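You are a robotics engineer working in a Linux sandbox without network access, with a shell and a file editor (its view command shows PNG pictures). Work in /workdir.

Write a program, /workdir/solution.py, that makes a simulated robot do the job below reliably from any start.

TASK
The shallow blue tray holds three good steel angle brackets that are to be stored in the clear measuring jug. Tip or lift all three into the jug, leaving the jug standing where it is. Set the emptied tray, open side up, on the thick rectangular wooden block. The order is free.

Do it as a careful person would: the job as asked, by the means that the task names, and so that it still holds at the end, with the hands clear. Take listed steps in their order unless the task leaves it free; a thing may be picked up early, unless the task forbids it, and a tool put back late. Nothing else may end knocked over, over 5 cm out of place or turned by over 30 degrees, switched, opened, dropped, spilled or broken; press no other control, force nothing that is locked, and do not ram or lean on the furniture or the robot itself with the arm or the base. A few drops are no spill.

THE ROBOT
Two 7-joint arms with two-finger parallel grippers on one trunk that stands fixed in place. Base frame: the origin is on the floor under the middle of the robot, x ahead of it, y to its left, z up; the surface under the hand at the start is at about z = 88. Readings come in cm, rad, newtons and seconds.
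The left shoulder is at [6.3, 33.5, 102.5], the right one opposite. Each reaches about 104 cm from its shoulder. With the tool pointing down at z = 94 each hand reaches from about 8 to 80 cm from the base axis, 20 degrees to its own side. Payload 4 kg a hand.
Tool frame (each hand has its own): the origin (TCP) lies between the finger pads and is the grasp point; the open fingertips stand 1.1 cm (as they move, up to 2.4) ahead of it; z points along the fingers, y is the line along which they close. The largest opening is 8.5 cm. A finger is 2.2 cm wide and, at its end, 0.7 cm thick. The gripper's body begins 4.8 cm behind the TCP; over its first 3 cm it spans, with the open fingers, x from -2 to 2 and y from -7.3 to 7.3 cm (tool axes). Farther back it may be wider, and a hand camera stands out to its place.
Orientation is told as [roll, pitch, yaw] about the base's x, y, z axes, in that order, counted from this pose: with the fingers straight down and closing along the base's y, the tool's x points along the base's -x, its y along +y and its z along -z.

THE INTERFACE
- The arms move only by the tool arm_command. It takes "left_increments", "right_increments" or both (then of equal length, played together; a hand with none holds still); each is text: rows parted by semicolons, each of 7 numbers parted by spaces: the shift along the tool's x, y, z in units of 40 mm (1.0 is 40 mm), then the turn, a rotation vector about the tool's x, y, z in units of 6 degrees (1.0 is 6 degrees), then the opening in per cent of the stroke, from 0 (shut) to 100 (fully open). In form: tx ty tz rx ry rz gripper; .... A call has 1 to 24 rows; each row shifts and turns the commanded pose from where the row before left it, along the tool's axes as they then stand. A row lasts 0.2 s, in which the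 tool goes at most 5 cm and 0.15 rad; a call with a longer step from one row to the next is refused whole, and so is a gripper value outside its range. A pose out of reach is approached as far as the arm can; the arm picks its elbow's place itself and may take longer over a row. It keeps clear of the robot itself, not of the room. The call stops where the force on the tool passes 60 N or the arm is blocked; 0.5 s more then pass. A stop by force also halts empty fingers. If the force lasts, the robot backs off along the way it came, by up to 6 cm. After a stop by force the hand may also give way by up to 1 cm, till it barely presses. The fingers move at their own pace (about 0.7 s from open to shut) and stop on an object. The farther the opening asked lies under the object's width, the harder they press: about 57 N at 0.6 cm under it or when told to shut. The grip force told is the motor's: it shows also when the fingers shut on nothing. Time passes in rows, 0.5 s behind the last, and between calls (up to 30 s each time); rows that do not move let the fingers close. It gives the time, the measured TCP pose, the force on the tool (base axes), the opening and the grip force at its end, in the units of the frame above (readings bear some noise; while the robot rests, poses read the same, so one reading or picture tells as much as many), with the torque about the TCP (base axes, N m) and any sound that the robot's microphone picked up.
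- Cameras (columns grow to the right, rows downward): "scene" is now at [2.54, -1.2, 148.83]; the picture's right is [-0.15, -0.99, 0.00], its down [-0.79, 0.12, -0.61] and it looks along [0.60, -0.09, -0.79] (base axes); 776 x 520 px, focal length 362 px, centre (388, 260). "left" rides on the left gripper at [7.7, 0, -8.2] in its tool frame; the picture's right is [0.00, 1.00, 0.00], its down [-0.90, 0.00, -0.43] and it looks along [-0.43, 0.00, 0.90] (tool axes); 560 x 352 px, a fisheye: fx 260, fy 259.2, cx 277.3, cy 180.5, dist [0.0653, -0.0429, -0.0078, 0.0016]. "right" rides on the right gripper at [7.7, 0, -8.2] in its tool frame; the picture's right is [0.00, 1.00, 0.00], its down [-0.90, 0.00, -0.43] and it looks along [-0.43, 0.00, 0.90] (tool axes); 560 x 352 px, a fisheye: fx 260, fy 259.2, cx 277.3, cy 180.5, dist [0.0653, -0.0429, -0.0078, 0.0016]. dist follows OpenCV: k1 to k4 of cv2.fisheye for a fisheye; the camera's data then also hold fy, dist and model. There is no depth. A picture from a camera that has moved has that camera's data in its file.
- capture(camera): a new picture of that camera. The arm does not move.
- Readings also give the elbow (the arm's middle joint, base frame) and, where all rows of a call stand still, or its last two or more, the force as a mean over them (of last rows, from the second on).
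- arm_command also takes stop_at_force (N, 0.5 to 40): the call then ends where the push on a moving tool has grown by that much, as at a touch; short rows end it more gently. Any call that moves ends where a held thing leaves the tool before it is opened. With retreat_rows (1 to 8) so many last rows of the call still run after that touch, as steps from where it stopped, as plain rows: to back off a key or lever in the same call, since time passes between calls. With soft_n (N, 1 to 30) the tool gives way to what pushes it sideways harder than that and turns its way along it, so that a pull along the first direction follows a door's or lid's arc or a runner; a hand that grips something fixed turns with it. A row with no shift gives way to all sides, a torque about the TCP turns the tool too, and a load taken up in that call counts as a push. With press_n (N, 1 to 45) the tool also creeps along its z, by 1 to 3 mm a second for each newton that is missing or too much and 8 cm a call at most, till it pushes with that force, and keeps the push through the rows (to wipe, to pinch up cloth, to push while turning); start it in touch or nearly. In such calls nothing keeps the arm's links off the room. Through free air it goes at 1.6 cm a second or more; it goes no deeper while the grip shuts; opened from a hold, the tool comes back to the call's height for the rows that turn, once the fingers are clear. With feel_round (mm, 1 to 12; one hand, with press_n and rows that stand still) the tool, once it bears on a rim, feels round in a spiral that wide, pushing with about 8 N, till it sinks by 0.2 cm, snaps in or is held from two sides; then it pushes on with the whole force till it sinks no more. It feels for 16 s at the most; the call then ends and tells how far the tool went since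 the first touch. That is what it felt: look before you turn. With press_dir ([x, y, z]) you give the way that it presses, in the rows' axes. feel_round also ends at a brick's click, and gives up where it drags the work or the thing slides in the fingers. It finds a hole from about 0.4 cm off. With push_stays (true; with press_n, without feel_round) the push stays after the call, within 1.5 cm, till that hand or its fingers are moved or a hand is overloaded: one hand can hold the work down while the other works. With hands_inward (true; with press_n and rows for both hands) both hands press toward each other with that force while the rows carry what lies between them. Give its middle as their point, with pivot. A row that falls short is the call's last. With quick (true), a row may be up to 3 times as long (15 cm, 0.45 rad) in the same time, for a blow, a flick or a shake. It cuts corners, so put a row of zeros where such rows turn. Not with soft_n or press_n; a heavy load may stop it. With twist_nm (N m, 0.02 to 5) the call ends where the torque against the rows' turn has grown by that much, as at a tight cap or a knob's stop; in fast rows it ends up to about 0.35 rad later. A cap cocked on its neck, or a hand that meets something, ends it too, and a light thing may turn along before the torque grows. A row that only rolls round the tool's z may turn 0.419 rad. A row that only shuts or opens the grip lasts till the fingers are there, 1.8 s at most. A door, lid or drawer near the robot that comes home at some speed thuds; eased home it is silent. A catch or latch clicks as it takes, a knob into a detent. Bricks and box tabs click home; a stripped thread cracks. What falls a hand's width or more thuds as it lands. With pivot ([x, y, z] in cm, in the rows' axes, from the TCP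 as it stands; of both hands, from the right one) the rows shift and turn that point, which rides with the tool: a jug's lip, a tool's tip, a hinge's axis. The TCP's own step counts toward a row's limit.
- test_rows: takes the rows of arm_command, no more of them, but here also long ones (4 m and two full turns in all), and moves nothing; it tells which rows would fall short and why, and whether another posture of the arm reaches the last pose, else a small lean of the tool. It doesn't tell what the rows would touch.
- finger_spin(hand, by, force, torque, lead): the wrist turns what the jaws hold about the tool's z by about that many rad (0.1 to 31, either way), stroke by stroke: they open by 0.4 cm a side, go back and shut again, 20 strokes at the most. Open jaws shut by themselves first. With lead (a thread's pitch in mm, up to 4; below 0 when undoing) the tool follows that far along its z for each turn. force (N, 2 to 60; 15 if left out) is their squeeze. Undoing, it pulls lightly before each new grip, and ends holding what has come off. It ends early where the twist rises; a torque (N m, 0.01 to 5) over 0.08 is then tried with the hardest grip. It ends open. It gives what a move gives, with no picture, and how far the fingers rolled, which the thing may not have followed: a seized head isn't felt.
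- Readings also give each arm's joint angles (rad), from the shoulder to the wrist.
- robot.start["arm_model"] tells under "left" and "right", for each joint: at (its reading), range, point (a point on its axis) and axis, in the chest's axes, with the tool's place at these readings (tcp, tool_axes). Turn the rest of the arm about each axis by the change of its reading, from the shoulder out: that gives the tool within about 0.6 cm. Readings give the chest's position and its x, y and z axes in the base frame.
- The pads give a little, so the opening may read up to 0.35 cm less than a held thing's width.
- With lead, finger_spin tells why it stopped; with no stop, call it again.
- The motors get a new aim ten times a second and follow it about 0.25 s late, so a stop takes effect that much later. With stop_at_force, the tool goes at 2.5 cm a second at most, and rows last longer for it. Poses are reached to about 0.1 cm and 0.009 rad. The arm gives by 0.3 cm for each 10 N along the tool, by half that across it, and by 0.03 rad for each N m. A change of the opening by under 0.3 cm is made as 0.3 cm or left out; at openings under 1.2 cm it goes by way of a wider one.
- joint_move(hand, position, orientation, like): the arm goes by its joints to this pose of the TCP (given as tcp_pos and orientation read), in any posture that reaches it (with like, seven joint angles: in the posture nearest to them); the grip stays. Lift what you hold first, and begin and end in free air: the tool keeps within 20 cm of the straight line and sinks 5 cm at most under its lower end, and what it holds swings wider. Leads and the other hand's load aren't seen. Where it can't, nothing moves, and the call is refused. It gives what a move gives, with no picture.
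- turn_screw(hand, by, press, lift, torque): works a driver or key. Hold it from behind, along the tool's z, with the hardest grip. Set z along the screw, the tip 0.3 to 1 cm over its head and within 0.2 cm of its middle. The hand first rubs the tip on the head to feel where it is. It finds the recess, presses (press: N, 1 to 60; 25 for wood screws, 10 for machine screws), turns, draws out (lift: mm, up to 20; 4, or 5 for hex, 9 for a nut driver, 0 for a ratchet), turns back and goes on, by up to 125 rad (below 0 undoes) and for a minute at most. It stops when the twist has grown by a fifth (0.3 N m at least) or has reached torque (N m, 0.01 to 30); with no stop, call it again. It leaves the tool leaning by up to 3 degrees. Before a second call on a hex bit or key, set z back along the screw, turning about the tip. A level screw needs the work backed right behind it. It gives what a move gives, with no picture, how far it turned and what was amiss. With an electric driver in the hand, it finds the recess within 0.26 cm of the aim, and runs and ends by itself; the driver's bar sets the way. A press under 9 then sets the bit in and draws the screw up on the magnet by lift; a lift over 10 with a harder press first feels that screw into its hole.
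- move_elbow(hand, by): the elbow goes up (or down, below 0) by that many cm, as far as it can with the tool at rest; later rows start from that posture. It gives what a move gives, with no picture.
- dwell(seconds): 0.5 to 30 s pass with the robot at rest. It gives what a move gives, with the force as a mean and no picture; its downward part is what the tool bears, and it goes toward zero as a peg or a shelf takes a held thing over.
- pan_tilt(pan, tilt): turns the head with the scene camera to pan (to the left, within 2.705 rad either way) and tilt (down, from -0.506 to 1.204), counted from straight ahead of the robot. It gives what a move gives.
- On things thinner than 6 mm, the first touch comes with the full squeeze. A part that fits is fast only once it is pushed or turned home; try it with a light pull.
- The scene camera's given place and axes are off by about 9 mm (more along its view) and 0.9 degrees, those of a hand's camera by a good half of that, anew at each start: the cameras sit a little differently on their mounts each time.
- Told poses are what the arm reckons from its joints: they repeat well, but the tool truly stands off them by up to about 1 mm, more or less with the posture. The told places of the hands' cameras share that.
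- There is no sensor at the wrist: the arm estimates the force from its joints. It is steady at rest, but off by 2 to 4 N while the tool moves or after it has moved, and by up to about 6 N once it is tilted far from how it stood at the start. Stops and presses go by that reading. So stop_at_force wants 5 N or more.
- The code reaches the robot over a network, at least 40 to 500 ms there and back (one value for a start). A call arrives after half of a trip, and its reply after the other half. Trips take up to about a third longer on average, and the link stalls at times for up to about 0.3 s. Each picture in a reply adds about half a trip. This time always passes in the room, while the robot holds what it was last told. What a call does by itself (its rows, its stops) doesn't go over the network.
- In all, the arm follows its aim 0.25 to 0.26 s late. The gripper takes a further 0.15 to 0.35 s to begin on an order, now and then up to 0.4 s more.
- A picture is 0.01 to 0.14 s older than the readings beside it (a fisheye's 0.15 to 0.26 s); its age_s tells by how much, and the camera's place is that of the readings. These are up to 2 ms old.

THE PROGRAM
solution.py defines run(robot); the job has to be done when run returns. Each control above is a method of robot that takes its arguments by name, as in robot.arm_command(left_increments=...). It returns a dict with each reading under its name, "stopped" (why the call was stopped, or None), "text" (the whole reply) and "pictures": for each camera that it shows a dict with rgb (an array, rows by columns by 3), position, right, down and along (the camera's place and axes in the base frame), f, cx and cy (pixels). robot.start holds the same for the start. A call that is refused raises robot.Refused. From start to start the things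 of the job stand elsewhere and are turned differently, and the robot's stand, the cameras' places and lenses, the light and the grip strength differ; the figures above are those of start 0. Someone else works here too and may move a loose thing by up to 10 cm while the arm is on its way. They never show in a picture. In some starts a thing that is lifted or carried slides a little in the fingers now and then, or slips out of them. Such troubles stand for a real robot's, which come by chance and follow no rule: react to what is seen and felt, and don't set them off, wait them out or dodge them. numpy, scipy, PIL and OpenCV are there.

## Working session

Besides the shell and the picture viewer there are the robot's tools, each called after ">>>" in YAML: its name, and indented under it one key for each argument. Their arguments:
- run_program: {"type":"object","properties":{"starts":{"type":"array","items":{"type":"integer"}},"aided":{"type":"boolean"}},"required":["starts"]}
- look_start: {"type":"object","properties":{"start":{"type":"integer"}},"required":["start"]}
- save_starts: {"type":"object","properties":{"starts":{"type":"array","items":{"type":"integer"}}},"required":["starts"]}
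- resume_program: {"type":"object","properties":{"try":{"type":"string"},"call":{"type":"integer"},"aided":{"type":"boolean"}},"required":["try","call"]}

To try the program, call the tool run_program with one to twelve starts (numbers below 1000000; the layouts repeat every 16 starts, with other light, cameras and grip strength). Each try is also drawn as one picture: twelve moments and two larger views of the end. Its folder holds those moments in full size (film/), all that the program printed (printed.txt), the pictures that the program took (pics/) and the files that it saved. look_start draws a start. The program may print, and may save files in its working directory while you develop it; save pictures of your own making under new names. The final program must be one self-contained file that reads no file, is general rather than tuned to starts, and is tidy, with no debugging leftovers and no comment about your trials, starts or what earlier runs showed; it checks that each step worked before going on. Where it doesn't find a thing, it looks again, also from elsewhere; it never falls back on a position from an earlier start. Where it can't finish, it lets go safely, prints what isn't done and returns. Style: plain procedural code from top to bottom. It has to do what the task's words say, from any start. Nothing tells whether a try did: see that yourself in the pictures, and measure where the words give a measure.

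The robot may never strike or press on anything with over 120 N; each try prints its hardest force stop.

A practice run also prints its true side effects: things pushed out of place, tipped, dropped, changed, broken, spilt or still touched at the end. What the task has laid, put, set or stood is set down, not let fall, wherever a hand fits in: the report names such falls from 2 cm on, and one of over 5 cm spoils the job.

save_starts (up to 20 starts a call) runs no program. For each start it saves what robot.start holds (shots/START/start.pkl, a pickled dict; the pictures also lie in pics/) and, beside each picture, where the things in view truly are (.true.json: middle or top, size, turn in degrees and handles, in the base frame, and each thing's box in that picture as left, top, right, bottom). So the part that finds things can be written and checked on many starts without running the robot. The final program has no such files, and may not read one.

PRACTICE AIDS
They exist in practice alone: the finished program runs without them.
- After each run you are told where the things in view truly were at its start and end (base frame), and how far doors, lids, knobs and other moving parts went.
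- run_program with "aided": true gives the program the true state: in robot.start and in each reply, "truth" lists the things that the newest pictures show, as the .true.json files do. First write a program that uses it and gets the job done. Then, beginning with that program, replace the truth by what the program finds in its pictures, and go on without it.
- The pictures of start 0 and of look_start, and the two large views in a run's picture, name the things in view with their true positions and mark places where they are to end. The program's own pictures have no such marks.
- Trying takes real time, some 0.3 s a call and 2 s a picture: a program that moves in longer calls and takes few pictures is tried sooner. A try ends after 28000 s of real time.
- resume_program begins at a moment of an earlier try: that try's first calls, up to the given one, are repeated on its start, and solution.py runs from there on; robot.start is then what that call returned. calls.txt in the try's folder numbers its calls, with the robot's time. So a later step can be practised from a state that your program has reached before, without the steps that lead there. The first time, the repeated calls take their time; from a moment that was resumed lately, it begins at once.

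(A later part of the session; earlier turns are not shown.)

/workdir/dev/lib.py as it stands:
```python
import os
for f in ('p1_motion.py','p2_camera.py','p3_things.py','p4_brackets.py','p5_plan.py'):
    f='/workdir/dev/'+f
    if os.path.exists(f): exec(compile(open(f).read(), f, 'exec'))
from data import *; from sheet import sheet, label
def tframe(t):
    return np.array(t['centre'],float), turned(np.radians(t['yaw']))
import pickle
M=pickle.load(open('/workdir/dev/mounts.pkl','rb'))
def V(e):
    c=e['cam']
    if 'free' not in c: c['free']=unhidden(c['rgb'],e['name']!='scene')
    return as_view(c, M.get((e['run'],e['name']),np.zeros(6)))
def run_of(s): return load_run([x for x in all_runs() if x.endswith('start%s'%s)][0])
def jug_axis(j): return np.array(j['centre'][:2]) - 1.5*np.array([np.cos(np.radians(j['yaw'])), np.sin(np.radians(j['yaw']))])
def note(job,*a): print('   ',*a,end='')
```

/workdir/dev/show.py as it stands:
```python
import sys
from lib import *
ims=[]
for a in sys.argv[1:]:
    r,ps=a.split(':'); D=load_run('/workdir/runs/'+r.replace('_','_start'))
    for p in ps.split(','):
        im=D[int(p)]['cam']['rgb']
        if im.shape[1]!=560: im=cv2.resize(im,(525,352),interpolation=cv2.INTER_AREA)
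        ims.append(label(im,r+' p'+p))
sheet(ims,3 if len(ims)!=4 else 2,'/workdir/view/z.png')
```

>>> run_program:
  starts: [4,6,7,8]
  aided: true

```text
start 4: the program ran to its end; ended at 261 s after 106 calls; force stops 0; side effects: none; picture: runs/009_start4/film.png
truly, at the start (base frame, cm): angle bracket middle [48.1, -6.5, 90.3], turned 65.0 degrees; measuring jug middle [64.6, 29.9, 95.2], turned 130.0 degrees; angle bracket middle [51.0, 1.0, 90.3], turned 180.0 degrees; angle bracket middle [52.7, 9.3, 90.3], turned -7.0 degrees; hinge tray middle [51.0, 1.0, 89.0], turned -90.0 degrees; butcher block sample middle [63.4, -23.5, 89.9], turned 168.0 degrees; red shop rag middle [41.0, -35.0, 88.3], its own corners [[46.5, -28.4, 88.1], [45.9, -28.3, 88.3], [45.9, -28.7, 88.4], [46.4, -29.0, 88.6]], 27% lying open; drain pipe coupling middle [67.3, -8.9, 147.5], turned -112.0 degrees; drain pipe coupling middle [67.2, -1.9, 147.5], turned -102.0 degrees; spare wafer downlight middle [39.0, 45.0, 88.8], turned 180.0 degrees
truly, at the end (base frame, cm): angle bracket middle [66.7, 30.6, 90.5], turned -129.0 degrees; measuring jug middle [64.4, 29.9, 95.2], turned 130.0 degrees; angle bracket middle [66.7, 26.5, 90.4], turned -155.0 degrees; angle bracket middle [65.1, 26.6, 90.6], turned 148.0 degrees; hinge tray middle [63.4, -23.7, 92.8], turned -12.0 degrees; butcher block sample middle [63.4, -23.5, 89.9], turned 168.0 degrees; test pump lever middle [55.4, -62.0, 111.3], turned to -0.0 degrees (shut 0.0, open 32.0); spare wafer downlight middle [39.0, 45.0, 88.8], turned 180.0 degrees; spare wafer downlight middle [39.0, 62.0, 88.8], turned 180.0 degrees; light colour dial middle [57.9, 49.0, 91.0], turned to 0.0 degrees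 (shut 0.0, open 120.0); red shop rag middle [41.0, -35.0, 88.3], its own corners [[46.5, -28.4, 88.1], [45.9, -28.3, 88.3], [45.9, -28.7, 88.4], [46.4, -29.0, 88.6]], 27% lying open; downlight test switch middle [57.7, 61.0, 90.6], turned to -0.0 degrees (shut 0.0, open 48.0); test pump piston middle [69.0, -62.0, 102.5], slid to 0.0 (shut 0.0, open 3.0); range hood fan rotor middle [57.0, 73.6, 94.5], turned to -0.0 degrees (shut 0.0, open 360.0); push-fit test cap middle [37.0, -79.0, 89.4], turned 180.0 degrees; test pump bleed valve middle [54.9, -78.0, 93.4], turned to 0.0 degrees (shut 0.0, open 90.0)
truly, parts that move: light colour dial turns from 0 (shut) to 120 (open) degrees: 0 at the start, 0 to 0 on the way, 0 at the end; downlight test switch turns from 0 (shut) to 48 (open) degrees: -0 at the start, -0 to -0 on the way, -0 at the end; range hood fan rotor turns from 0 (shut) to 360 (open) degrees: -0 at the start, -0 to -0 on the way, -0 at the end; test pump lever turns from 0 (shut) to 32 (open) degrees: -0 at the start, -0 to -0 on the way, -0 at the end; test pump piston slides from 0 (shut) to 30 (open) mm: 0 at the start, 0 to 0 on the way, 0 at the end; test cap release tab turns from 0 (shut) to 14 (open) degrees: -0 at the start, -0 to -0 on the way, -0 at the end; ground fault reset button slides from 0 (shut) to 4 (open) mm: -0 at the start, -0 to -0 on the way, -0 at the end; ground fault test button slides from 0 (shut) to 4 (open) mm: -0 at the start, -0 to -0 on the way, -0 at the end
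 p29 survey block 0.96 ([63.08, -23.6, 89.9] y168 t0)
  207 c85 p32 tray 0.99 ([50.9, 1.11, 88.95] y90 t0) [0.452, 0.141, -0.639, -0.006, -0.002, -0.007]
  214 c87 p33 block 0.92 ([63.24, -23.4, 89.9] y168 t0)
  220 c90 p34 tray still 1.00 ([0.08, -0.19, 0.13] y-0 t1)
  #moved hinge tray [51.0, 1.0, 89.0] -90.0 -> [63.4, -23.4, 94.8] -12.0 0 at 234.9 
  235 c95 p35 in hand 0.99 ([0.06, -0.26, 0.04] y0 t0)
  235 c95 p35 block match 0.68
  #call 97 239.3 ["stopped in row 1 (right hand): the force on the tool changed by as much as was asked; the commanded pose now lies on the row's line, as far along as t"] [36.22, 52.09, 122.85] [64.59, -17.84, 94.68]
  239 c97 p35 set down [0.064, 0.037, 1.222]
  #moved hinge tray [63.4, -23.4, 94.8] -12.0 -> [63.4, -23.7, 92.8] -12.0 0 at 245.3 
  254 c105 p38 tray 0.94 ([63.39, -23.51, 92.76] y168 t0) [0.0, 0.0, 0.0, 0.0, 0.0, 0.0]
  254 c105 p38 block match 0.75
done: the brackets are in the jug and the tray stands on the block
#end 260.5 106 calls

start 6: the program ran to its end; ended at 292 s after 148 calls; force stops 0; side effects: none; picture: runs/009_start6/film.png
truly, at the start (base frame, cm): angle bracket middle [48.8, 3.2, 90.3], turned 118.0 degrees; measuring jug middle [42.4, 39.4, 95.2], turned -3.0 degrees; angle bracket middle [51.0, 11.0, 90.3], turned 180.0 degrees; angle bracket middle [48.9, 19.1, 90.3], turned -97.0 degrees; hinge tray middle [51.0, 11.0, 89.0], turned -90.0 degrees; butcher block sample middle [58.2, -14.7, 89.9], turned 149.0 degrees; red shop rag middle [41.0, -25.0, 88.3], its own corners [[46.5, -18.4, 88.1], [45.9, -18.3, 88.3], [45.9, -18.7, 88.4], [46.4, -19.0, 88.6]], 27% lying open; drain pipe coupling middle [67.3, -5.6, 147.5], turned -103.0 degrees; drain pipe coupling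 middle [67.3, 1.1, 147.5], turned -112.0 degrees; drain pipe elbow middle [69.2, -15.9, 147.4], turned -89.0 degrees; drain pipe coupling middle [67.3, 8.1, 147.5], turned -102.0 degrees; red ball valve middle [80.9, -14.0, 123.5], turned -96.0 degrees
truly, at the end (base frame, cm): angle bracket middle [39.8, 41.6, 90.4], turned -65.0 degrees; measuring jug middle [42.4, 39.5, 95.2], turned -3.0 degrees; angle bracket middle [42.7, 38.4, 90.4], turned 77.0 degrees; angle bracket middle [41.7, 37.1, 90.0], turned -143.0 degrees; hinge tray middle [58.1, -14.9, 92.8], turned -31.0 degrees; butcher block sample middle [58.2, -14.7, 89.9], turned 149.0 degrees; test pump lever middle [55.5, -52.0, 111.3], turned to -0.0 degrees (shut 0.0, open 32.0); spare wafer downlight middle [39.0, 55.0, 88.8], turned 180.0 degrees; test cap release tab middle [35.3, -69.0, 89.4], turned to -0.0 degrees (shut 0.0, open 14.0); push-fit test cap middle [37.0, -69.0, 89.4], turned 180.0 degrees; test pump bleed valve middle [54.9, -68.0, 93.4], turned to 0.0 degrees (shut 0.0, open 90.0); test pump piston middle [69.0, -52.0, 102.5], slid to 0.0 (shut 0.0, open 3.0); light colour dial middle [58.0, 59.0, 91.0], turned to 0.0 degrees (shut 0.0, open 120.0); spare wafer downlight middle [39.0, 72.0, 88.8], turned 180.0 degrees; test stub union wing nut middle [57.0, -74.0, 95.4], turned to 90.0 degrees (shut 0.0, open 90.0); downlight test switch middle [57.8, 71.0, 90.6], turned to -0.0 degrees (shut 0.0, open 48.0)
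truly, parts that move: light colour dial turns from 0 (shut) to 120 (open) degrees: 0 at the start, 0 to 0 on the way, 0 at the end; downlight test switch turns from 0 (shut) to 48 (open) degrees: -0 at the start, -0 to -0 on the way, -0 at the end; test pump lever turns from 0 (shut) to 32 (open) degrees: -0 at the start, -0 to -0 on the way, -0 at the end; test cap release tab turns from 0 (shut) to 14 (open) degrees: -0 at the start, -0 to -0 on the way, -0 at the end; test pump bleed valve turns from 0 (shut) to 90 (open) degrees: 0 at the start, 0 to 0 on the way, 0 at the end; test pump piston slides from 0 (shut) to 30 (open) mm: 0 at the start, 0 to 0 on the way, 0 at the end; test stub union wing nut turns from 0 (shut) to 90 (open) degrees: 90 at the start, 90 to 90 on the way, 90 at the end; ground fault reset button slides from 0 (shut) to 4 (open) mm: -0 at the start, -0 to -0 on the way, -0 at the end
urvey block 0.96 ([58.51, -14.75, 89.9] y150 t0)
  252 c127 p46 tray 1.00 ([51.04, 11.0, 88.94] y89 t0) [0.554, -0.022, 0.143, 0.001, -0.012, 0.0]
  257 c129 p47 block 0.91 ([58.09, -14.62, 89.9] y149 t0)
  263 c132 p48 tray still 1.00 ([0.16, -0.17, 0.07] y0 t0)
  #moved hinge tray [50.9, 11.0, 89.0] -91.0 -> [57.9, -14.6, 94.5] -32.0 0 at 273.3 
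  273 c137 p49 in hand 0.99 ([0.12, -0.26, -0.32] y-1 t1)
  273 c137 p49 block match 0.72
  #call 139 275.9 ["stopped in row 1 (right hand): the force on the tool changed by as much as was asked; the commanded pose now lies on the row's line, as far along as t"] [35.87, 51.87, 123.03] [61.28, -9.95, 95.5]
  276 c139 p49 set down [0.022, 0.029, 1.587]
  #moved hinge tray [57.9, -14.6, 94.5] -32.0 -> [58.1, -14.9, 92.8] -31.0 0 at 280.8 
  287 c147 p52 tray 0.88 ([58.17, -14.94, 92.62] y149 t1) [0.0, 0.0, 0.0, 0.0, 0.0, 0.0]
  287 c147 p52 block match 0.75
done: the brackets are in the jug and the tray stands on the block
#end 292.4 148 calls

start 7: the program ran to its end; ended at 298 s after 148 calls; force stops 0; side effects: none; picture: runs/009_start7/film.png
truly, at the start (base frame, cm): angle bracket middle [58.1, -12.0, 90.3], turned 147.0 degrees; measuring jug middle [78.6, 21.8, 95.2], turned -3.0 degrees; angle bracket middle [56.0, -4.0, 90.3], turned 180.0 degrees; angle bracket middle [57.8, 1.9, 90.3], turned 66.0 degrees; hinge tray middle [56.0, -4.0, 89.0], turned -90.0 degrees; butcher block sample middle [56.0, -33.4, 90.2], turned 156.0 degrees; red shop rag middle [46.1, -40.0, 88.3], its own corners [[51.1, -33.7, 88.1], [50.3, -33.5, 88.2], [50.5, -33.6, 88.2], [51.7, -34.1, 88.2]], 26% lying open; spare wafer downlight middle [44.0, 40.0, 88.8], turned 180.0 degrees
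truly, at the end (base frame, cm): angle bracket middle [78.0, 19.7, 93.3], turned 109.0 degrees; measuring jug middle [78.5, 21.8, 95.2], turned -3.0 degrees; angle bracket middle [78.9, 22.2, 89.9], turned -120.0 degrees; angle bracket middle [76.2, 23.6, 89.9], turned 133.0 degrees; hinge tray middle [56.2, -33.4, 93.1], turned -24.0 degrees; butcher block sample middle [55.9, -33.4, 90.2], turned 156.0 degrees; test pump lever middle [60.4, -67.0, 111.3], turned to -0.0 degrees (shut 0.0, open 32.0); spare wafer downlight middle [44.0, 57.0, 88.8], turned 180.0 degrees; spare wafer downlight middle [44.0, 40.0, 88.8], turned 180.0 degrees; red shop rag middle [46.1, -40.0, 88.3], its own corners [[51.1, -33.7, 88.1], [50.3, -33.5, 88.1], [50.5, -33.6, 88.2], [51.7, -34.1, 88.2]], 26% lying open; range hood fan rotor middle [62.0, 68.6, 94.5], turned to -0.0 degrees (shut 0.0, open 360.0); downlight test switch middle [62.7, 56.0, 90.6], turned to -0.0 degrees (shut 0.0, open 48.0); light colour dial middle [62.9, 44.0, 91.0], turned to 0.0 degrees (shut 0.0, open 120.0)
truly, parts that move: range hood fan rotor turns from 0 (shut) to 360 (open) degrees: -0 at the start, -0 to -0 on the way, -0 at the end; downlight test switch turns from 0 (shut) to 48 (open) degrees: -0 at the start, -0 to -0 on the way, -0 at the end; light colour dial turns from 0 (shut) to 120 (open) degrees: 0 at the start, 0 to 0 on the way, 0 at the end; test pump lever turns from 0 (shut) to 32 (open) degrees: -0 at the start, -0 to -0 on the way, -0 at the end; ground fault reset button slides from 0 (shut) to 4 (open) mm: -0 at the start, -0 to -0 on the way, -0 at the end; ground fault test button slides from 0 (shut) to 4 (open) mm: -0 at the start, -0 to -0 on the way, -0 at the end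; voltage pen switch turns from 0 (shut) to 48 (open) degrees: -0 at the start, -0 to -0 on the way, -0 at the end; outlet tester trip button slides from 0 (shut) to 4 (open) mm: -0 at the start, -0 to -0 on the way, -0 at the end
] y-0 t1)
  232 c111 p40 block match 0.62
  #call 113 234.6 ["stopped in row 1 (right hand): the force on the tool changed by as much as was asked; the commanded pose now lies on the row's line, as far along as t"] [36.0, 51.91, 123.13] [58.58, -27.9, 95.12]
  235 c113 p40 set down [0.039, 0.059, 1.292]
  #moved hinge tray [56.1, -33.3, 94.6] -24.0 -> [56.2, -33.4, 93.1] -24.0 2 at 239.9 
  246 c121 p43 tray 0.81 ([56.26, -33.38, 93.01] y155 t3) [0.0, 0.0, 0.0, 0.0, 0.0, 0.0]
  246 c121 p43 block match 0.60
  255 c127 p46 block 0.60 ([56.1, -33.41, 89.9] y154 t0)
  260 c130 p47 survey block 0.86 ([56.48, -33.51, 89.9] y156 t0)
  271 c136 p50 block 0.60 ([56.14, -33.24, 89.9] y156 t0)
  279 c139 p51 survey block 0.86 ([56.54, -33.66, 89.9] y156 t0)
  290 c145 p54 block 0.60 ([55.93, -33.12, 89.9] y156 t0)
  298 c148 p55 survey block 0.86 ([56.51, -33.67, 89.9] y156 t0)
giving up: the block could not be measured
not done: the tray was not seen to stand on the block
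#end 298.0 148 calls

start 8: the program ran to its end; ended at 65 s after 25 calls; force stops 0; side effects: none; picture: runs/009_start8/film.png
truly, at the start (base frame, cm): angle bracket middle [53.0, -9.5, 90.3], turned 134.0 degrees; measuring jug middle [68.3, 20.1, 95.2], turned 12.0 degrees; angle bracket middle [51.0, -4.0, 90.3], turned 180.0 degrees; angle bracket middle [47.5, 4.6, 90.3], turned -91.0 degrees; hinge tray middle [51.0, -4.0, 89.0], turned -90.0 degrees; butcher block sample middle [59.6, -30.8, 89.9], turned -85.0 degrees; red shop rag middle [41.0, -40.0, 88.3], its own corners [[46.5, -33.4, 88.1], [45.9, -33.3, 88.3], [45.9, -33.7, 88.4], [46.4, -34.0, 88.6]], 27% lying open; spare wafer downlight middle [39.0, 40.0, 88.8], turned 180.0 degrees; drain pipe coupling middle [67.3, -20.6, 147.5], turned -103.0 degrees; drain pipe coupling middle [67.3, -13.9, 147.5], turned -112.0 degrees; drain pipe coupling middle [67.2, -6.9, 147.5], turned -102.0 degrees
truly, at the end (base frame, cm): angle bracket middle [53.0, -9.5, 90.3], turned 134.0 degrees; measuring jug middle [68.3, 20.1, 95.2], turned 12.0 degrees; angle bracket middle [51.0, -4.0, 90.3], turned 180.0 degrees; angle bracket middle [47.5, 4.6, 90.3], turned -91.0 degrees; hinge tray middle [51.0, -4.0, 89.0], turned -90.0 degrees; butcher block sample middle [59.6, -30.8, 89.9], turned -85.0 degrees; test pump lever middle [55.4, -67.0, 111.3], turned to -0.0 degrees (shut 0.0, open 32.0); spare wafer downlight middle [39.0, 57.0, 88.8], turned 180.0 degrees; spare wafer downlight middle [39.0, 40.0, 88.8], turned 180.0 degrees; red shop rag middle [41.0, -40.0, 88.3], its own corners [[46.5, -33.4, 88.1], [45.9, -33.3, 88.3], [45.9, -33.7, 88.4], [46.4, -34.0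, 88.6]], 27% lying open; range hood fan rotor middle [57.0, 68.6, 94.5], turned to -0.0 degrees (shut 0.0, open 360.0); downlight test switch middle [57.7, 56.0, 90.6], turned to -0.0 degrees (shut 0.0, open 48.0); light colour dial middle [57.9, 44.0, 91.0], turned to 0.0 degrees (shut 0.0, open 120.0); test pump piston middle [69.0, -67.0, 102.5], slid to 0.0 (shut 0.0, open 3.0); range hood fan dial middle [42.0, 86.0, 94.5], turned to 0.0 degrees (shut 0.0, open 120.0); yellow ball valve middle [80.9, -54.0, 123.5], turned -94.0 degrees
truly, parts that move: range hood fan rotor turns from 0 (shut) to 360 (open) degrees: -0 at the start, -0 to -0 on the way, -0 at the end; downlight test switch turns from 0 (shut) to 48 (open) degrees: -0 at the start, -0 to -0 on the way, -0 at the end; light colour dial turns from 0 (shut) to 120 (open) degrees: 0 at the start, 0 to 0 on the way, 0 at the end; range hood fan dial turns from 0 (shut) to 120 (open) degrees: 0 at the start, 0 to 0 on the way, 0 at the end; test pump lever turns from 0 (shut) to 32 (open) degrees: -0 at the start, -0 to -0 on the way, -0 at the end; test pump piston slides from 0 (shut) to 30 (open) mm: 0 at the start, 0 to 0 on the way, 0 at the end; ground fault reset button slides from 0 (shut) to 4 (open) mm: -0 at the start, -0 to -0 on the way, -0 at the end; ground fault test button slides from 0 (shut) to 4 (open) mm: -0 at the start, -0 to -0 on the way, -0 at the end
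  10 c4 p3 survey tray 1.00 ([50.72, -3.72, 89.0] y90 t0)
  23 c10 p6 tray 0.93 ([51.04, -4.0, 89.0] y90 t0) [-0.161, -0.052, 1.632, 0.01, 0.007, -0.002]
  23 c10 p6 survey block 0.95 ([59.74, -30.82, 89.9] y95 t0)
  23 c10 p6 survey jug 0.61 ([57.66, -44.35, 88.0] y0 t0)
  32 c13 p7 jug 0.32 [57.907, -44.728]
  36 c15 p8 jug 0.31 [51.282, -37.353]
  45 c18 p9 survey jug 0.63 ([57.66, -44.35, 88.0] y0 t0)
  51 c20 p10 jug 0.35 [57.782, -44.478]
  56 c22 p11 jug 0.26 [51.407, -37.603]
  59 c24 p12 jug 0.21 [69.407, -35.103]
giving up: the jug could not be measured
not done: only 0 of the 3 brackets were seen to arrive in the jug
not done: the tray was not seen to stand on the block
#end 65.3 25 calls
```

```bash
cd /workdir && for s in 4 6 7; do echo == $s; grep -v '#moved\|#call.*stopped in row 1' runs/009_start$s/printed.txt | sed 's/\[0.0, 0.0, 0.0, 0.0, 0.0, 0.0\]//' | cut -c1-175 | head -44; done; cd dev; python show.py 009_8:3,7 009_7:40,41,42,43
```

```text
== 4
  10 c4 p3 survey tray 1.00 ([54.05, 1.65, 89.0] y90 t0)
  24 c10 p6 tray 1.00 ([50.86, 1.04, 89.0] y90 t0) [0.029, -0.746, -0.729, -0.014, -0.003, 0.007]
  24 c10 p6 survey block 0.96 ([63.14, -23.6, 89.9] y168 t0)
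  24 c10 p6 survey jug 0.78 ([65.99, 29.09, 88.0] y0 t0)
  31 c12 p7 jug 1.06 [65.37, 28.713]
  31 c12 p7 wall 86.36 1.00 [0.127, 1.794, -1.359, -0.002, 0.008, 0.011]
  31 c12 p7 brackets [[0.81 ([47.8, -6.45, 90.05] y65 t3)] [0.71 ([52.64, 9.29, 90.19] y-12 t4)] [0.63 ([50.88, 1.03, 90.11] y-180 t3)] [0.21 ([53.18, 10.27, 88.41] y-94 t141)
  45 c15 p8 still 0.78 0.23
  51 c17 p8 grip 0.23 2.92 2.20 [52.771, 1.025, 92.215, 1.573, 0.0, 0.0]
  58 c21 p9 in place 0.99 [0.25, 0.125]
  63 c23 p10 in place 0.73 [0.25, 0.0]
  #call 24 65.2 ['heard: thud'] [66.08, 29.82, 103.15] [35.96, -51.99, 123.02]
  72 c27 p11 jug 0.98 [65.37, 28.713]
  72 c27 p11 jug change 18.42
  84 c33 p14 tray 0.97 ([50.9, 1.0, 88.95] y90 t0) 
  84 c33 p14 brackets [[0.84 ([47.87, -6.51, 90.13] y65 t3)] [0.72 ([52.83, 9.37, 90.12] y-8 t1)] [0.20 ([48.9, 9.47, 89.93] y-92 t93)] [0.17 ([52.72, 9.52, 89.73] y-4 t94)]]
  96 c36 p15 still 0.78 0.23
  102 c38 p15 grip 0.23 2.97 2.20 [50.967, 9.615, 92.302, 1.436, 0.0, 0.0]
  108 c42 p16 in place 0.91 [0.0, -0.125]
  113 c44 p17 in place 0.48 [0.125, -0.125]
  121 c48 p18 jug 0.93 [65.245, 28.713]
  121 c48 p18 jug change 17.06
  133 c54 p21 tray 0.98 ([50.9, 1.0, 88.96] y89 t0) 
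  133 c54 p21 brackets [[0.85 ([47.88, -6.53, 90.12] y65 t4)] [0.13 ([47.29, -7.53, 89.99] y75 t31)] [0.02 ([46.88, -5.97, 88.37] y157 t132)] [0.01 ([49.28, -7.64, 89.79] y69 
  147 c58 p22 still 0.77 0.23
  153 c60 p22 grip 0.23 2.12 2.20 [47.061, -8.239, 92.897, -0.445, 0.0, 0.0]
  161 c64 p23 in place 0.79 [0.125, 0.0]
  166 c66 p24 in place 0.44 [-0.25, 0.125]
  172 c70 p25 jug 0.67 [65.245, 28.713]
  172 c70 p25 jug change 22.73
  184 c76 p28 tray 0.99 ([50.89, 1.01, 88.95] y90 t0) 
  184 c76 p28 brackets []
  193 c79 p29 survey block 0.96 ([63.08, -23.6, 89.9] y168 t0)
  207 c85 p32 tray 0.99 ([50.9, 1.11, 88.95] y90 t0) [0.452, 0.141, -0.639, -0.006, -0.002, -0.007]
  214 c87 p33 block 0.92 ([63.24, -23.4, 89.9] y168 t0)
  220 c90 p34 tray still 1.00 ([0.08, -0.19, 0.13] y-0 t1)
  235 c95 p35 in hand 0.99 ([0.06, -0.26, 0.04] y0 t0)
  235 c95 p35 block match 0.68
  239 c97 p35 set down [0.064, 0.037, 1.222]
  254 c105 p38 tray 0.94 ([63.39, -23.51, 92.76] y168 t0) 
  254 c105 p38 block match 0.75
done: the brackets are in the jug and the tray stands on the block
#end 260.5 106 calls
                                                                                                                                                                               
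== 6
  10 c4 p3 survey tray 1.00 ([50.73, 11.44, 89.0] y90 t0)
  19 c10 p6 tray 0.98 ([51.01, 10.87, 89.0] y91 t0) [-0.6, 0.07, -0.057, -0.013, 0.014, -0.015]
  19 c10 p6 survey block 0.96 ([58.47, -14.77, 89.9] y150 t0)
  19 c10 p6 survey jug 1.02 ([40.86, 39.06, 88.0] y0 t0)
  25 c12 p7 jug 1.18 [40.858, 39.437]
  25 c12 p7 wall 86.76 1.00 [0.12, 0.322, 1.57, 0.017, 0.002, -0.005]
  25 c12 p7 brackets [[0.84 ([48.77, 19.02, 90.12] y-97 t0)] [0.78 ([48.91, 3.09, 90.24] y117 t3)] [0.73 ([51.03, 10.87, 90.19] y180 t3)] [0.10 ([47.16, 19.44, 89.74] y-0 t87)
  38 c15 p8 still 0.74 0.17
  42 c17 p8 grip 0.23 2.93 2.20 [52.928, 10.867, 92.29, 1.569, 0.0, 0.0]
  48 c21 p9 in place 0.90 [0.125, 0.0]
  51 c23 p10 in place 0.65 [0.375, 0.0]
  #call 24 52.8 ['heard: thud'] [41.75, 40.34, 103.12] [36.03, -52.01, 122.95]
  58 c27 p11 jug 1.17 [40.858, 39.312]
  58 c27 p11 jug change 13.01
  68 c33 p14 tray 0.96 ([51.02, 10.93, 88.97] y91 t0) 
  68 c33 p14 brackets [[0.87 ([48.81, 19.12, 90.12] y-96 t0)] [0.79 ([48.83, 3.07, 90.13] y118 t1)] [0.11 ([47.17, 19.53, 89.81] y0 t91)] [0.06 ([47.97, 2.13, 88.34] y-158 t13
  77 c36 p15 still 0.79 0.04
  81 c38 p15 grip 0.23 2.60 2.20 [49.019, 20.98, 93.025, 3.031, 0.0, 0.0]
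  #call 39 83.1 ['stopped in row 7 (left hand): the held thing left the tool; the commanded pose is now the measured one'] [48.97, 21.0, 105.04] [36.04, -52.01, 122.96]
trying again: left hand: stopped in row 7 (left hand): the held thing left the tool; the commanded pose is now the measured one
  91 c43 p16 jug 1.13 [40.733, 39.437]
  91 c43 p16 jug change 0.00
  99 c49 p19 tray 0.97 ([51.02, 10.94, 88.93] y90 t0) 
  99 c49 p19 brackets [[0.86 ([54.5, 16.0, 90.12] y-109 t0)] [0.78 ([48.74, 3.04, 90.26] y116 t3)] [0.24 ([55.02, 20.37, 88.41] y-88 t147)] [0.06 ([47.98, 2.04, 88.34] y22 t13
  112 c53 p20 still 0.87 0.84
trying again: the bracket is no longer where it was seen
  121 c60 p23 tray 0.97 ([51.08, 10.94, 88.95] y91 t0) 
  121 c60 p23 brackets [[0.85 ([54.53, 16.09, 90.12] y-107 t0)] [0.69 ([49.02, 11.19, 90.19] y121 t3)] [0.27 ([55.13, 20.33, 88.36] y-87 t146)] [0.11 ([49.69, 10.7, 88.17] y-3
  133 c63 p24 still 0.87 0.29
  137 c65 p24 grip 0.23 2.99 2.20 [49.99, 9.571, 92.331, 0.549, 0.0, 0.0]
  #call 66 139.0 ['stopped in row 5 (left hand): the held thing left the tool; the commanded pose is now the measured one'] [49.99, 9.58, 99.68] [36.03, -52.01, 122.96]
trying again: left hand: stopped in row 5 (left hand): the held thing left the tool; the commanded pose is now the measured one
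  144 c70 p25 jug 1.15 [40.858, 39.312]
  144 c70 p25 jug change 0.00
  154 c76 p28 tray 0.98 ([51.05, 11.0, 88.97] y90 t1) 
  154 c76 p28 brackets [[0.86 ([54.53, 16.07, 90.12] y-108 t0)] [0.71 ([45.71, 8.19, 89.81] y-137 t89)] [0.29 ([54.59, 20.29, 88.52] y-79 t140)] [0.06 ([45.93, 8.57, 90.0] y12
  162 c79 p29 still 0.76 0.10
  167 c81 p29 grip 0.23 2.62 2.20 [55.108, 17.853, 93.025, 2.827, 0.0, 0.0]
  173 c85 p30 in place 1.04 [0.0, 0.25]
  177 c87 p31 in place 0.65 [0.25, 0.25]
  185 c91 p32 jug 1.11 [40.858, 39.312]
  185 c91 p32 jug change 13.83
  195 c97 p35 tray 0.96 ([51.06, 10.96, 88.94] y90 t1) 
  195 c97 p35 brackets [[0.70 ([45.67, 8.16, 89.75] y-138 t89)] [0.05 ([47.06, 5.34, 88.31] y87 t138)] [0.02 ([47.18, 6.72, 90.11] y61 t6)] [0.02 ([46.09, 8.72, 90.06] y124 t7
== 7
  9 c4 p3 survey tray 0.99 ([56.8, -2.94, 89.0] y90 t0)
  20 c10 p6 tray 0.98 ([56.15, -4.06, 89.0] y91 t0) [-0.66, 0.089, 0.717, -0.002, 0.011, -0.02]
  20 c10 p6 survey block 0.94 ([56.9, -33.59, 89.9] y156 t0)
  20 c10 p6 survey jug 0.53 ([77.3, 21.92, 88.0] y0 t0)
  27 c12 p7 jug 0.85 [77.047, 21.793]
  27 c12 p7 wall 91.65 0.99 [0.58, 0.496, 0.275, -0.009, 0.007, -0.008]
  27 c12 p7 brackets [[0.76 ([58.4, -11.95, 90.21] y146 t4)] [0.76 ([56.1, -4.08, 90.23] y179 t3)] [0.62 ([57.8, 1.9, 90.18] y65 t2)] [0.08 ([60.38, -12.96, 88.34] y160 t135)]
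  37 c15 p8 still 0.80 0.16
  42 c17 p8 grip 0.23 2.94 2.20 [57.986, -4.092, 92.353, 1.559, 0.0, 0.0]
  49 c21 p9 in place 0.99 [0.125, -0.125]
  53 c23 p10 in place 0.74 [0.125, 0.125]
  61 c27 p11 jug 0.84 [77.047, 21.918]
  61 c27 p11 jug change 22.48
  70 c33 p14 tray 0.90 ([56.09, -4.03, 89.03] y91 t1) 
  70 c33 p14 brackets [[0.77 ([58.36, -12.04, 90.21] y150 t2)] [0.64 ([57.74, 1.97, 90.09] y65 t2)] [0.15 ([59.79, 4.63, 89.74] y-88 t92)] [0.11 ([58.24, -13.15, 88.27] y-116 
  79 c36 p15 still 0.67 0.13
  83 c38 p15 grip 0.23 2.88 2.20 [56.934, 0.261, 92.229, 2.701, 0.0, 0.0]
  90 c42 p16 in place 0.95 [0.0, 0.125]
  95 c44 p17 in place 0.94 [0.125, 0.125]
  105 c49 p18 jug 0.77 [77.297, 21.918]
  105 c49 p18 jug change 21.20
  116 c55 p21 tray 0.98 ([56.08, -4.01, 88.94] y91 t1) 
  116 c55 p21 brackets [[0.77 ([58.34, -11.97, 90.07] y147 t1)] [0.21 ([52.1, 4.43, 89.76] y3 t95)] [0.16 ([58.23, -13.16, 88.2] y-125 t118)] [0.09 ([60.26, -12.93, 88.34] y-2
  125 c58 p22 still 0.80 0.27
  130 c60 p22 grip 0.23 2.18 2.20 [59.778, -12.648, 92.93, 1.003, 0.057, -0.139]
trying again: left hand: stopped in row 10 (left hand): the held thing left the tool; the commanded pose is now the measured one
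  136 c64 p23 jug 0.80 [77.047, 21.793]
  136 c64 p23 jug change 9.40
  146 c70 p26 tray 0.99 ([56.21, -4.07, 88.94] y91 t1) 
  146 c70 p26 brackets [[0.77 ([55.51, -11.73, 90.15] y23 t2)] [0.22 ([52.18, 4.31, 89.65] y1 t99)] [0.08 ([55.57, -12.58, 89.99] y102 t95)] [0.04 ([53.69, -12.29, 88.34] y-15
  153 c73 p27 still 0.76 0.31
  158 c75 p27 grip 0.23 2.76 2.20 [53.665, -12.212, 92.278, 1.966, 0.057, -0.139]
  165 c79 p28 in place 1.00 [0.0, 0.375]
  169 c81 p29 in place 0.95 [0.25, 0.25]
  180 c86 p30 jug 0.62 [77.297, 21.668]
  180 c86 p30 jug change 26.99
  190 c92 p33 tray 0.79 ([56.18, -4.04, 88.96] y91 t1) 
  190 c92 p33 brackets []
  198 c95 p34 survey block 0.94 ([56.85, -33.57, 89.9] y157 t0)
  209 c101 p37 tray 0.99 ([56.15, -4.12, 88.96] y90 t0) [0.02, -0.234, -0.914, -0.001, 0.012, -0.001]
  214 c103 p38 block 0.69 ([56.07, -33.34, 89.9] y156 t0)
  220 c106 p39 tray still 0.98 ([0.09, -0.02, 0.1] y-0 t0)
  232 c111 p40 in hand 0.99 ([0.09, 0.01, -0.33] y-0 t1)
  232 c111 p40 block match 0.62
```

View /workdir/view/z.png

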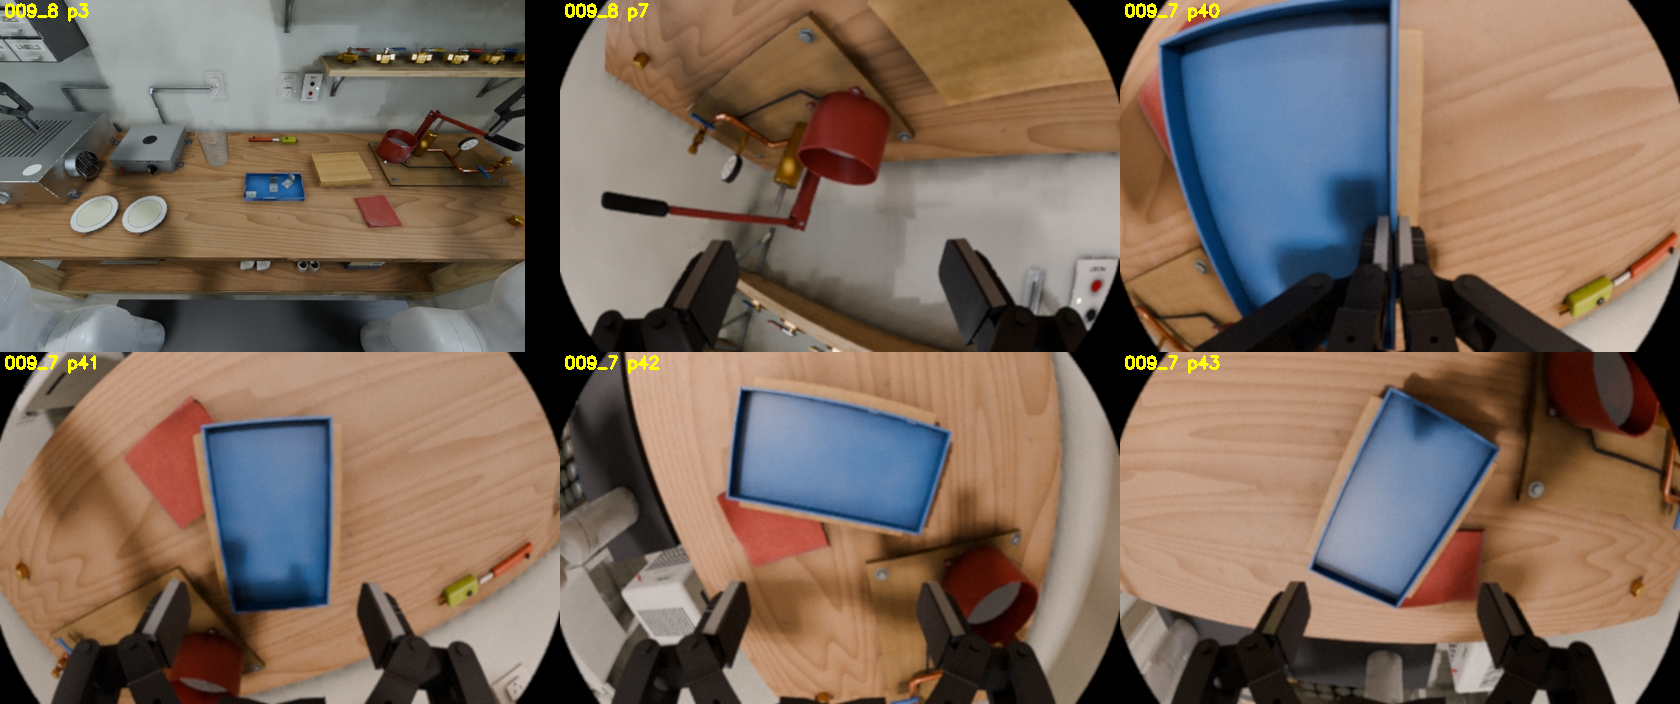

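>>> save_starts:
  starts: [1000,1001,1002,1003,1004,1005,1006,1007,1008,1009,1010,1011,1012,1013,1014,1015,1016,1017,1018,1019]

```text
shots/1000: start.pkl, pics/000_scene.true.json, pics/000_right.true.json, pics/000_left.true.json
shots/1001: start.pkl, pics/000_scene.true.json, pics/000_right.true.json, pics/000_left.true.json
shots/1002: start.pkl, pics/000_scene.true.json, pics/000_right.true.json, pics/000_left.true.json
shots/1003: start.pkl, pics/000_scene.true.json, pics/000_right.true.json, pics/000_left.true.json
shots/1004: start.pkl, pics/000_scene.true.json, pics/000_right.true.json, pics/000_left.true.json
shots/1005: start.pkl, pics/000_scene.true.json, pics/000_right.true.json, pics/000_left.true.json
shots/1006: start.pkl, pics/000_scene.true.json, pics/000_right.true.json, pics/000_left.true.json
shots/1007: start.pkl, pics/000_scene.true.json, pics/000_right.true.json, pics/000_left.true.json
shots/1008: start.pkl, pics/000_scene.true.json, pics/000_right.true.json, pics/000_left.true.json
shots/1009: start.pkl, pics/000_scene.true.json, pics/000_right.true.json, pics/000_left.true.json
shots/1010: start.pkl, pics/000_scene.true.json, pics/000_right.true.json, pics/000_left.true.json
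shots/1011: start.pkl, pics/000_scene.true.json, pics/000_right.true.json, pics/000_left.true.json
shots/1012: start.pkl, pics/000_scene.true.json, pics/000_right.true.json, pics/000_left.true.json
shots/1013: start.pkl, pics/000_scene.true.json, pics/000_right.true.json, pics/000_left.true.json
shots/1014: start.pkl, pics/000_scene.true.json, pics/000_right.true.json, pics/000_left.true.json
shots/1015: start.pkl, pics/000_scene.true.json, pics/000_right.true.json, pics/000_left.true.json
shots/1016: start.pkl, pics/000_scene.true.json, pics/000_right.true.json, pics/000_left.true.json
shots/1017: start.pkl, pics/000_scene.true.json, pics/000_right.true.json, pics/000_left.true.json
shots/1018: start.pkl, pics/000_scene.true.json, pics/000_right.true.json, pics/000_left.true.json
shots/1019: start.pkl, pics/000_scene.true.json, pics/000_right.true.json, pics/000_left.true.json
```

>>> save_starts:
  starts: [1020,1021,1022,1023,1024,1025,1026,1027,1028,1029,1030,1031,1032,1033,1034,1035,1036,1037,1038,1039]

```text
shots/1020: start.pkl, pics/000_scene.true.json, pics/000_right.true.json, pics/000_left.true.json
shots/1021: start.pkl, pics/000_scene.true.json, pics/000_right.true.json, pics/000_left.true.json
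shots/1022: start.pkl, pics/000_scene.true.json, pics/000_right.true.json, pics/000_left.true.json
shots/1023: start.pkl, pics/000_scene.true.json, pics/000_right.true.json, pics/000_left.true.json
shots/1024: start.pkl, pics/000_scene.true.json, pics/000_right.true.json, pics/000_left.true.json
shots/1025: start.pkl, pics/000_scene.true.json, pics/000_right.true.json, pics/000_left.true.json
shots/1026: start.pkl, pics/000_scene.true.json, pics/000_right.true.json, pics/000_left.true.json
shots/1027: start.pkl, pics/000_scene.true.json, pics/000_right.true.json, pics/000_left.true.json
shots/1028: start.pkl, pics/000_scene.true.json, pics/000_right.true.json, pics/000_left.true.json
shots/1029: start.pkl, pics/000_scene.true.json, pics/000_right.true.json, pics/000_left.true.json
shots/1030: start.pkl, pics/000_scene.true.json, pics/000_right.true.json, pics/000_left.true.json
shots/1031: start.pkl, pics/000_scene.true.json, pics/000_right.true.json, pics/000_left.true.json
shots/1032: start.pkl, pics/000_scene.true.json, pics/000_right.true.json, pics/000_left.true.json
shots/1033: start.pkl, pics/000_scene.true.json, pics/000_right.true.json, pics/000_left.true.json
shots/1034: start.pkl, pics/000_scene.true.json, pics/000_right.true.json, pics/000_left.true.json
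shots/1035: start.pkl, pics/000_scene.true.json, pics/000_right.true.json, pics/000_left.true.json
shots/1036: start.pkl, pics/000_scene.true.json, pics/000_right.true.json, pics/000_left.true.json
shots/1037: start.pkl, pics/000_scene.true.json, pics/000_right.true.json, pics/000_left.true.json
shots/1038: start.pkl, pics/000_scene.true.json, pics/000_right.true.json, pics/000_left.true.json
shots/1039: start.pkl, pics/000_scene.true.json, pics/000_right.true.json, pics/000_left.true.json
```

>>> save_starts:
  starts: [1040,1041,1042,1043,1044,1045,1046,1047,1048,1049,1050,1051,1052,1053,1054,1055,1056,1057,1058,1059]

```text
shots/1040: start.pkl, pics/000_scene.true.json, pics/000_right.true.json, pics/000_left.true.json
shots/1041: start.pkl, pics/000_scene.true.json, pics/000_right.true.json, pics/000_left.true.json
shots/1042: start.pkl, pics/000_scene.true.json, pics/000_right.true.json, pics/000_left.true.json
shots/1043: start.pkl, pics/000_scene.true.json, pics/000_right.true.json, pics/000_left.true.json
shots/1044: start.pkl, pics/000_scene.true.json, pics/000_right.true.json, pics/000_left.true.json
shots/1045: start.pkl, pics/000_scene.true.json, pics/000_right.true.json, pics/000_left.true.json
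shots/1046: start.pkl, pics/000_scene.true.json, pics/000_right.true.json, pics/000_left.true.json
shots/1047: start.pkl, pics/000_scene.true.json, pics/000_right.true.json, pics/000_left.true.json
shots/1048: start.pkl, pics/000_scene.true.json, pics/000_right.true.json, pics/000_left.true.json
shots/1049: start.pkl, pics/000_scene.true.json, pics/000_right.true.json, pics/000_left.true.json
shots/1050: start.pkl, pics/000_scene.true.json, pics/000_right.true.json, pics/000_left.true.json
shots/1051: start.pkl, pics/000_scene.true.json, pics/000_right.true.json, pics/000_left.true.json
shots/1052: start.pkl, pics/000_scene.true.json, pics/000_right.true.json, pics/000_left.true.json
shots/1053: start.pkl, pics/000_scene.true.json, pics/000_right.true.json, pics/000_left.true.json
shots/1054: start.pkl, pics/000_scene.true.json, pics/000_right.true.json, pics/000_left.true.json
shots/1055: start.pkl, pics/000_scene.true.json, pics/000_right.true.json, pics/000_left.true.json
shots/1056: start.pkl, pics/000_scene.true.json, pics/000_right.true.json, pics/000_left.true.json
shots/1057: start.pkl, pics/000_scene.true.json, pics/000_right.true.json, pics/000_left.true.json
shots/1058: start.pkl, pics/000_scene.true.json, pics/000_right.true.json, pics/000_left.true.json
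shots/1059: start.pkl, pics/000_scene.true.json, pics/000_right.true.json, pics/000_left.true.json
```

```bash
cd /workdir/dev; cat t12.py; ls ../shots/1000 ../shots/1000/pics; python show.py 009_6:19,20,23 009_7:18,23,38
```

```text
from lib import *
for d in all_runs():
    D=load_run(d); T=tframe(named(get(D,'scene0'),'hinge tray')[0]); v=V(get(D,'scene0'))
    q,fr,_=find_tray([v],89,[5,5,.01,.001,.001,.5],[.6,.6,.9,.012,.012,.012])
    q2,_,m=fit_tray([v],T,np.zeros(6),[.6,.6,.9,.012,.012,.012]); v2=as_view(v,m)
    j=named(get(D,'scene0'),'measuring jug')[0]; B=tframe(named(get(D,'scene0'),'butcher block sample')[0])
    print(d[-7:],'%.2f %.2f'%(q,q2),(fr[0]-T[0]).round(1),'wall %.1f %.1f'%(find_wall(v,T)-T[0][0],find_wall(v2,T)-T[0][0]),'jug %.1f'%np.linalg.norm(find_jug([v2],[55,8],42,.22)[1]-jug_axis(j)),'block %.1f'%np.linalg.norm(find_block([v2],[55,-12],42,.25)[1][0]-B[0]), 'hand wall %.1f'%(find_wall(V(get(D,'block0')),(B[0]*[0,1,1]+T[0]*[1,0,0],0))-T[0][0]))
../shots/1000:
pics
start.pkl

../shots/1000/pics:
000_left.json
000_left.png
000_left.true.json
000_right.json
000_right.png
000_right.true.json
000_scene.json
000_scene.png
000_scene.true.json
```

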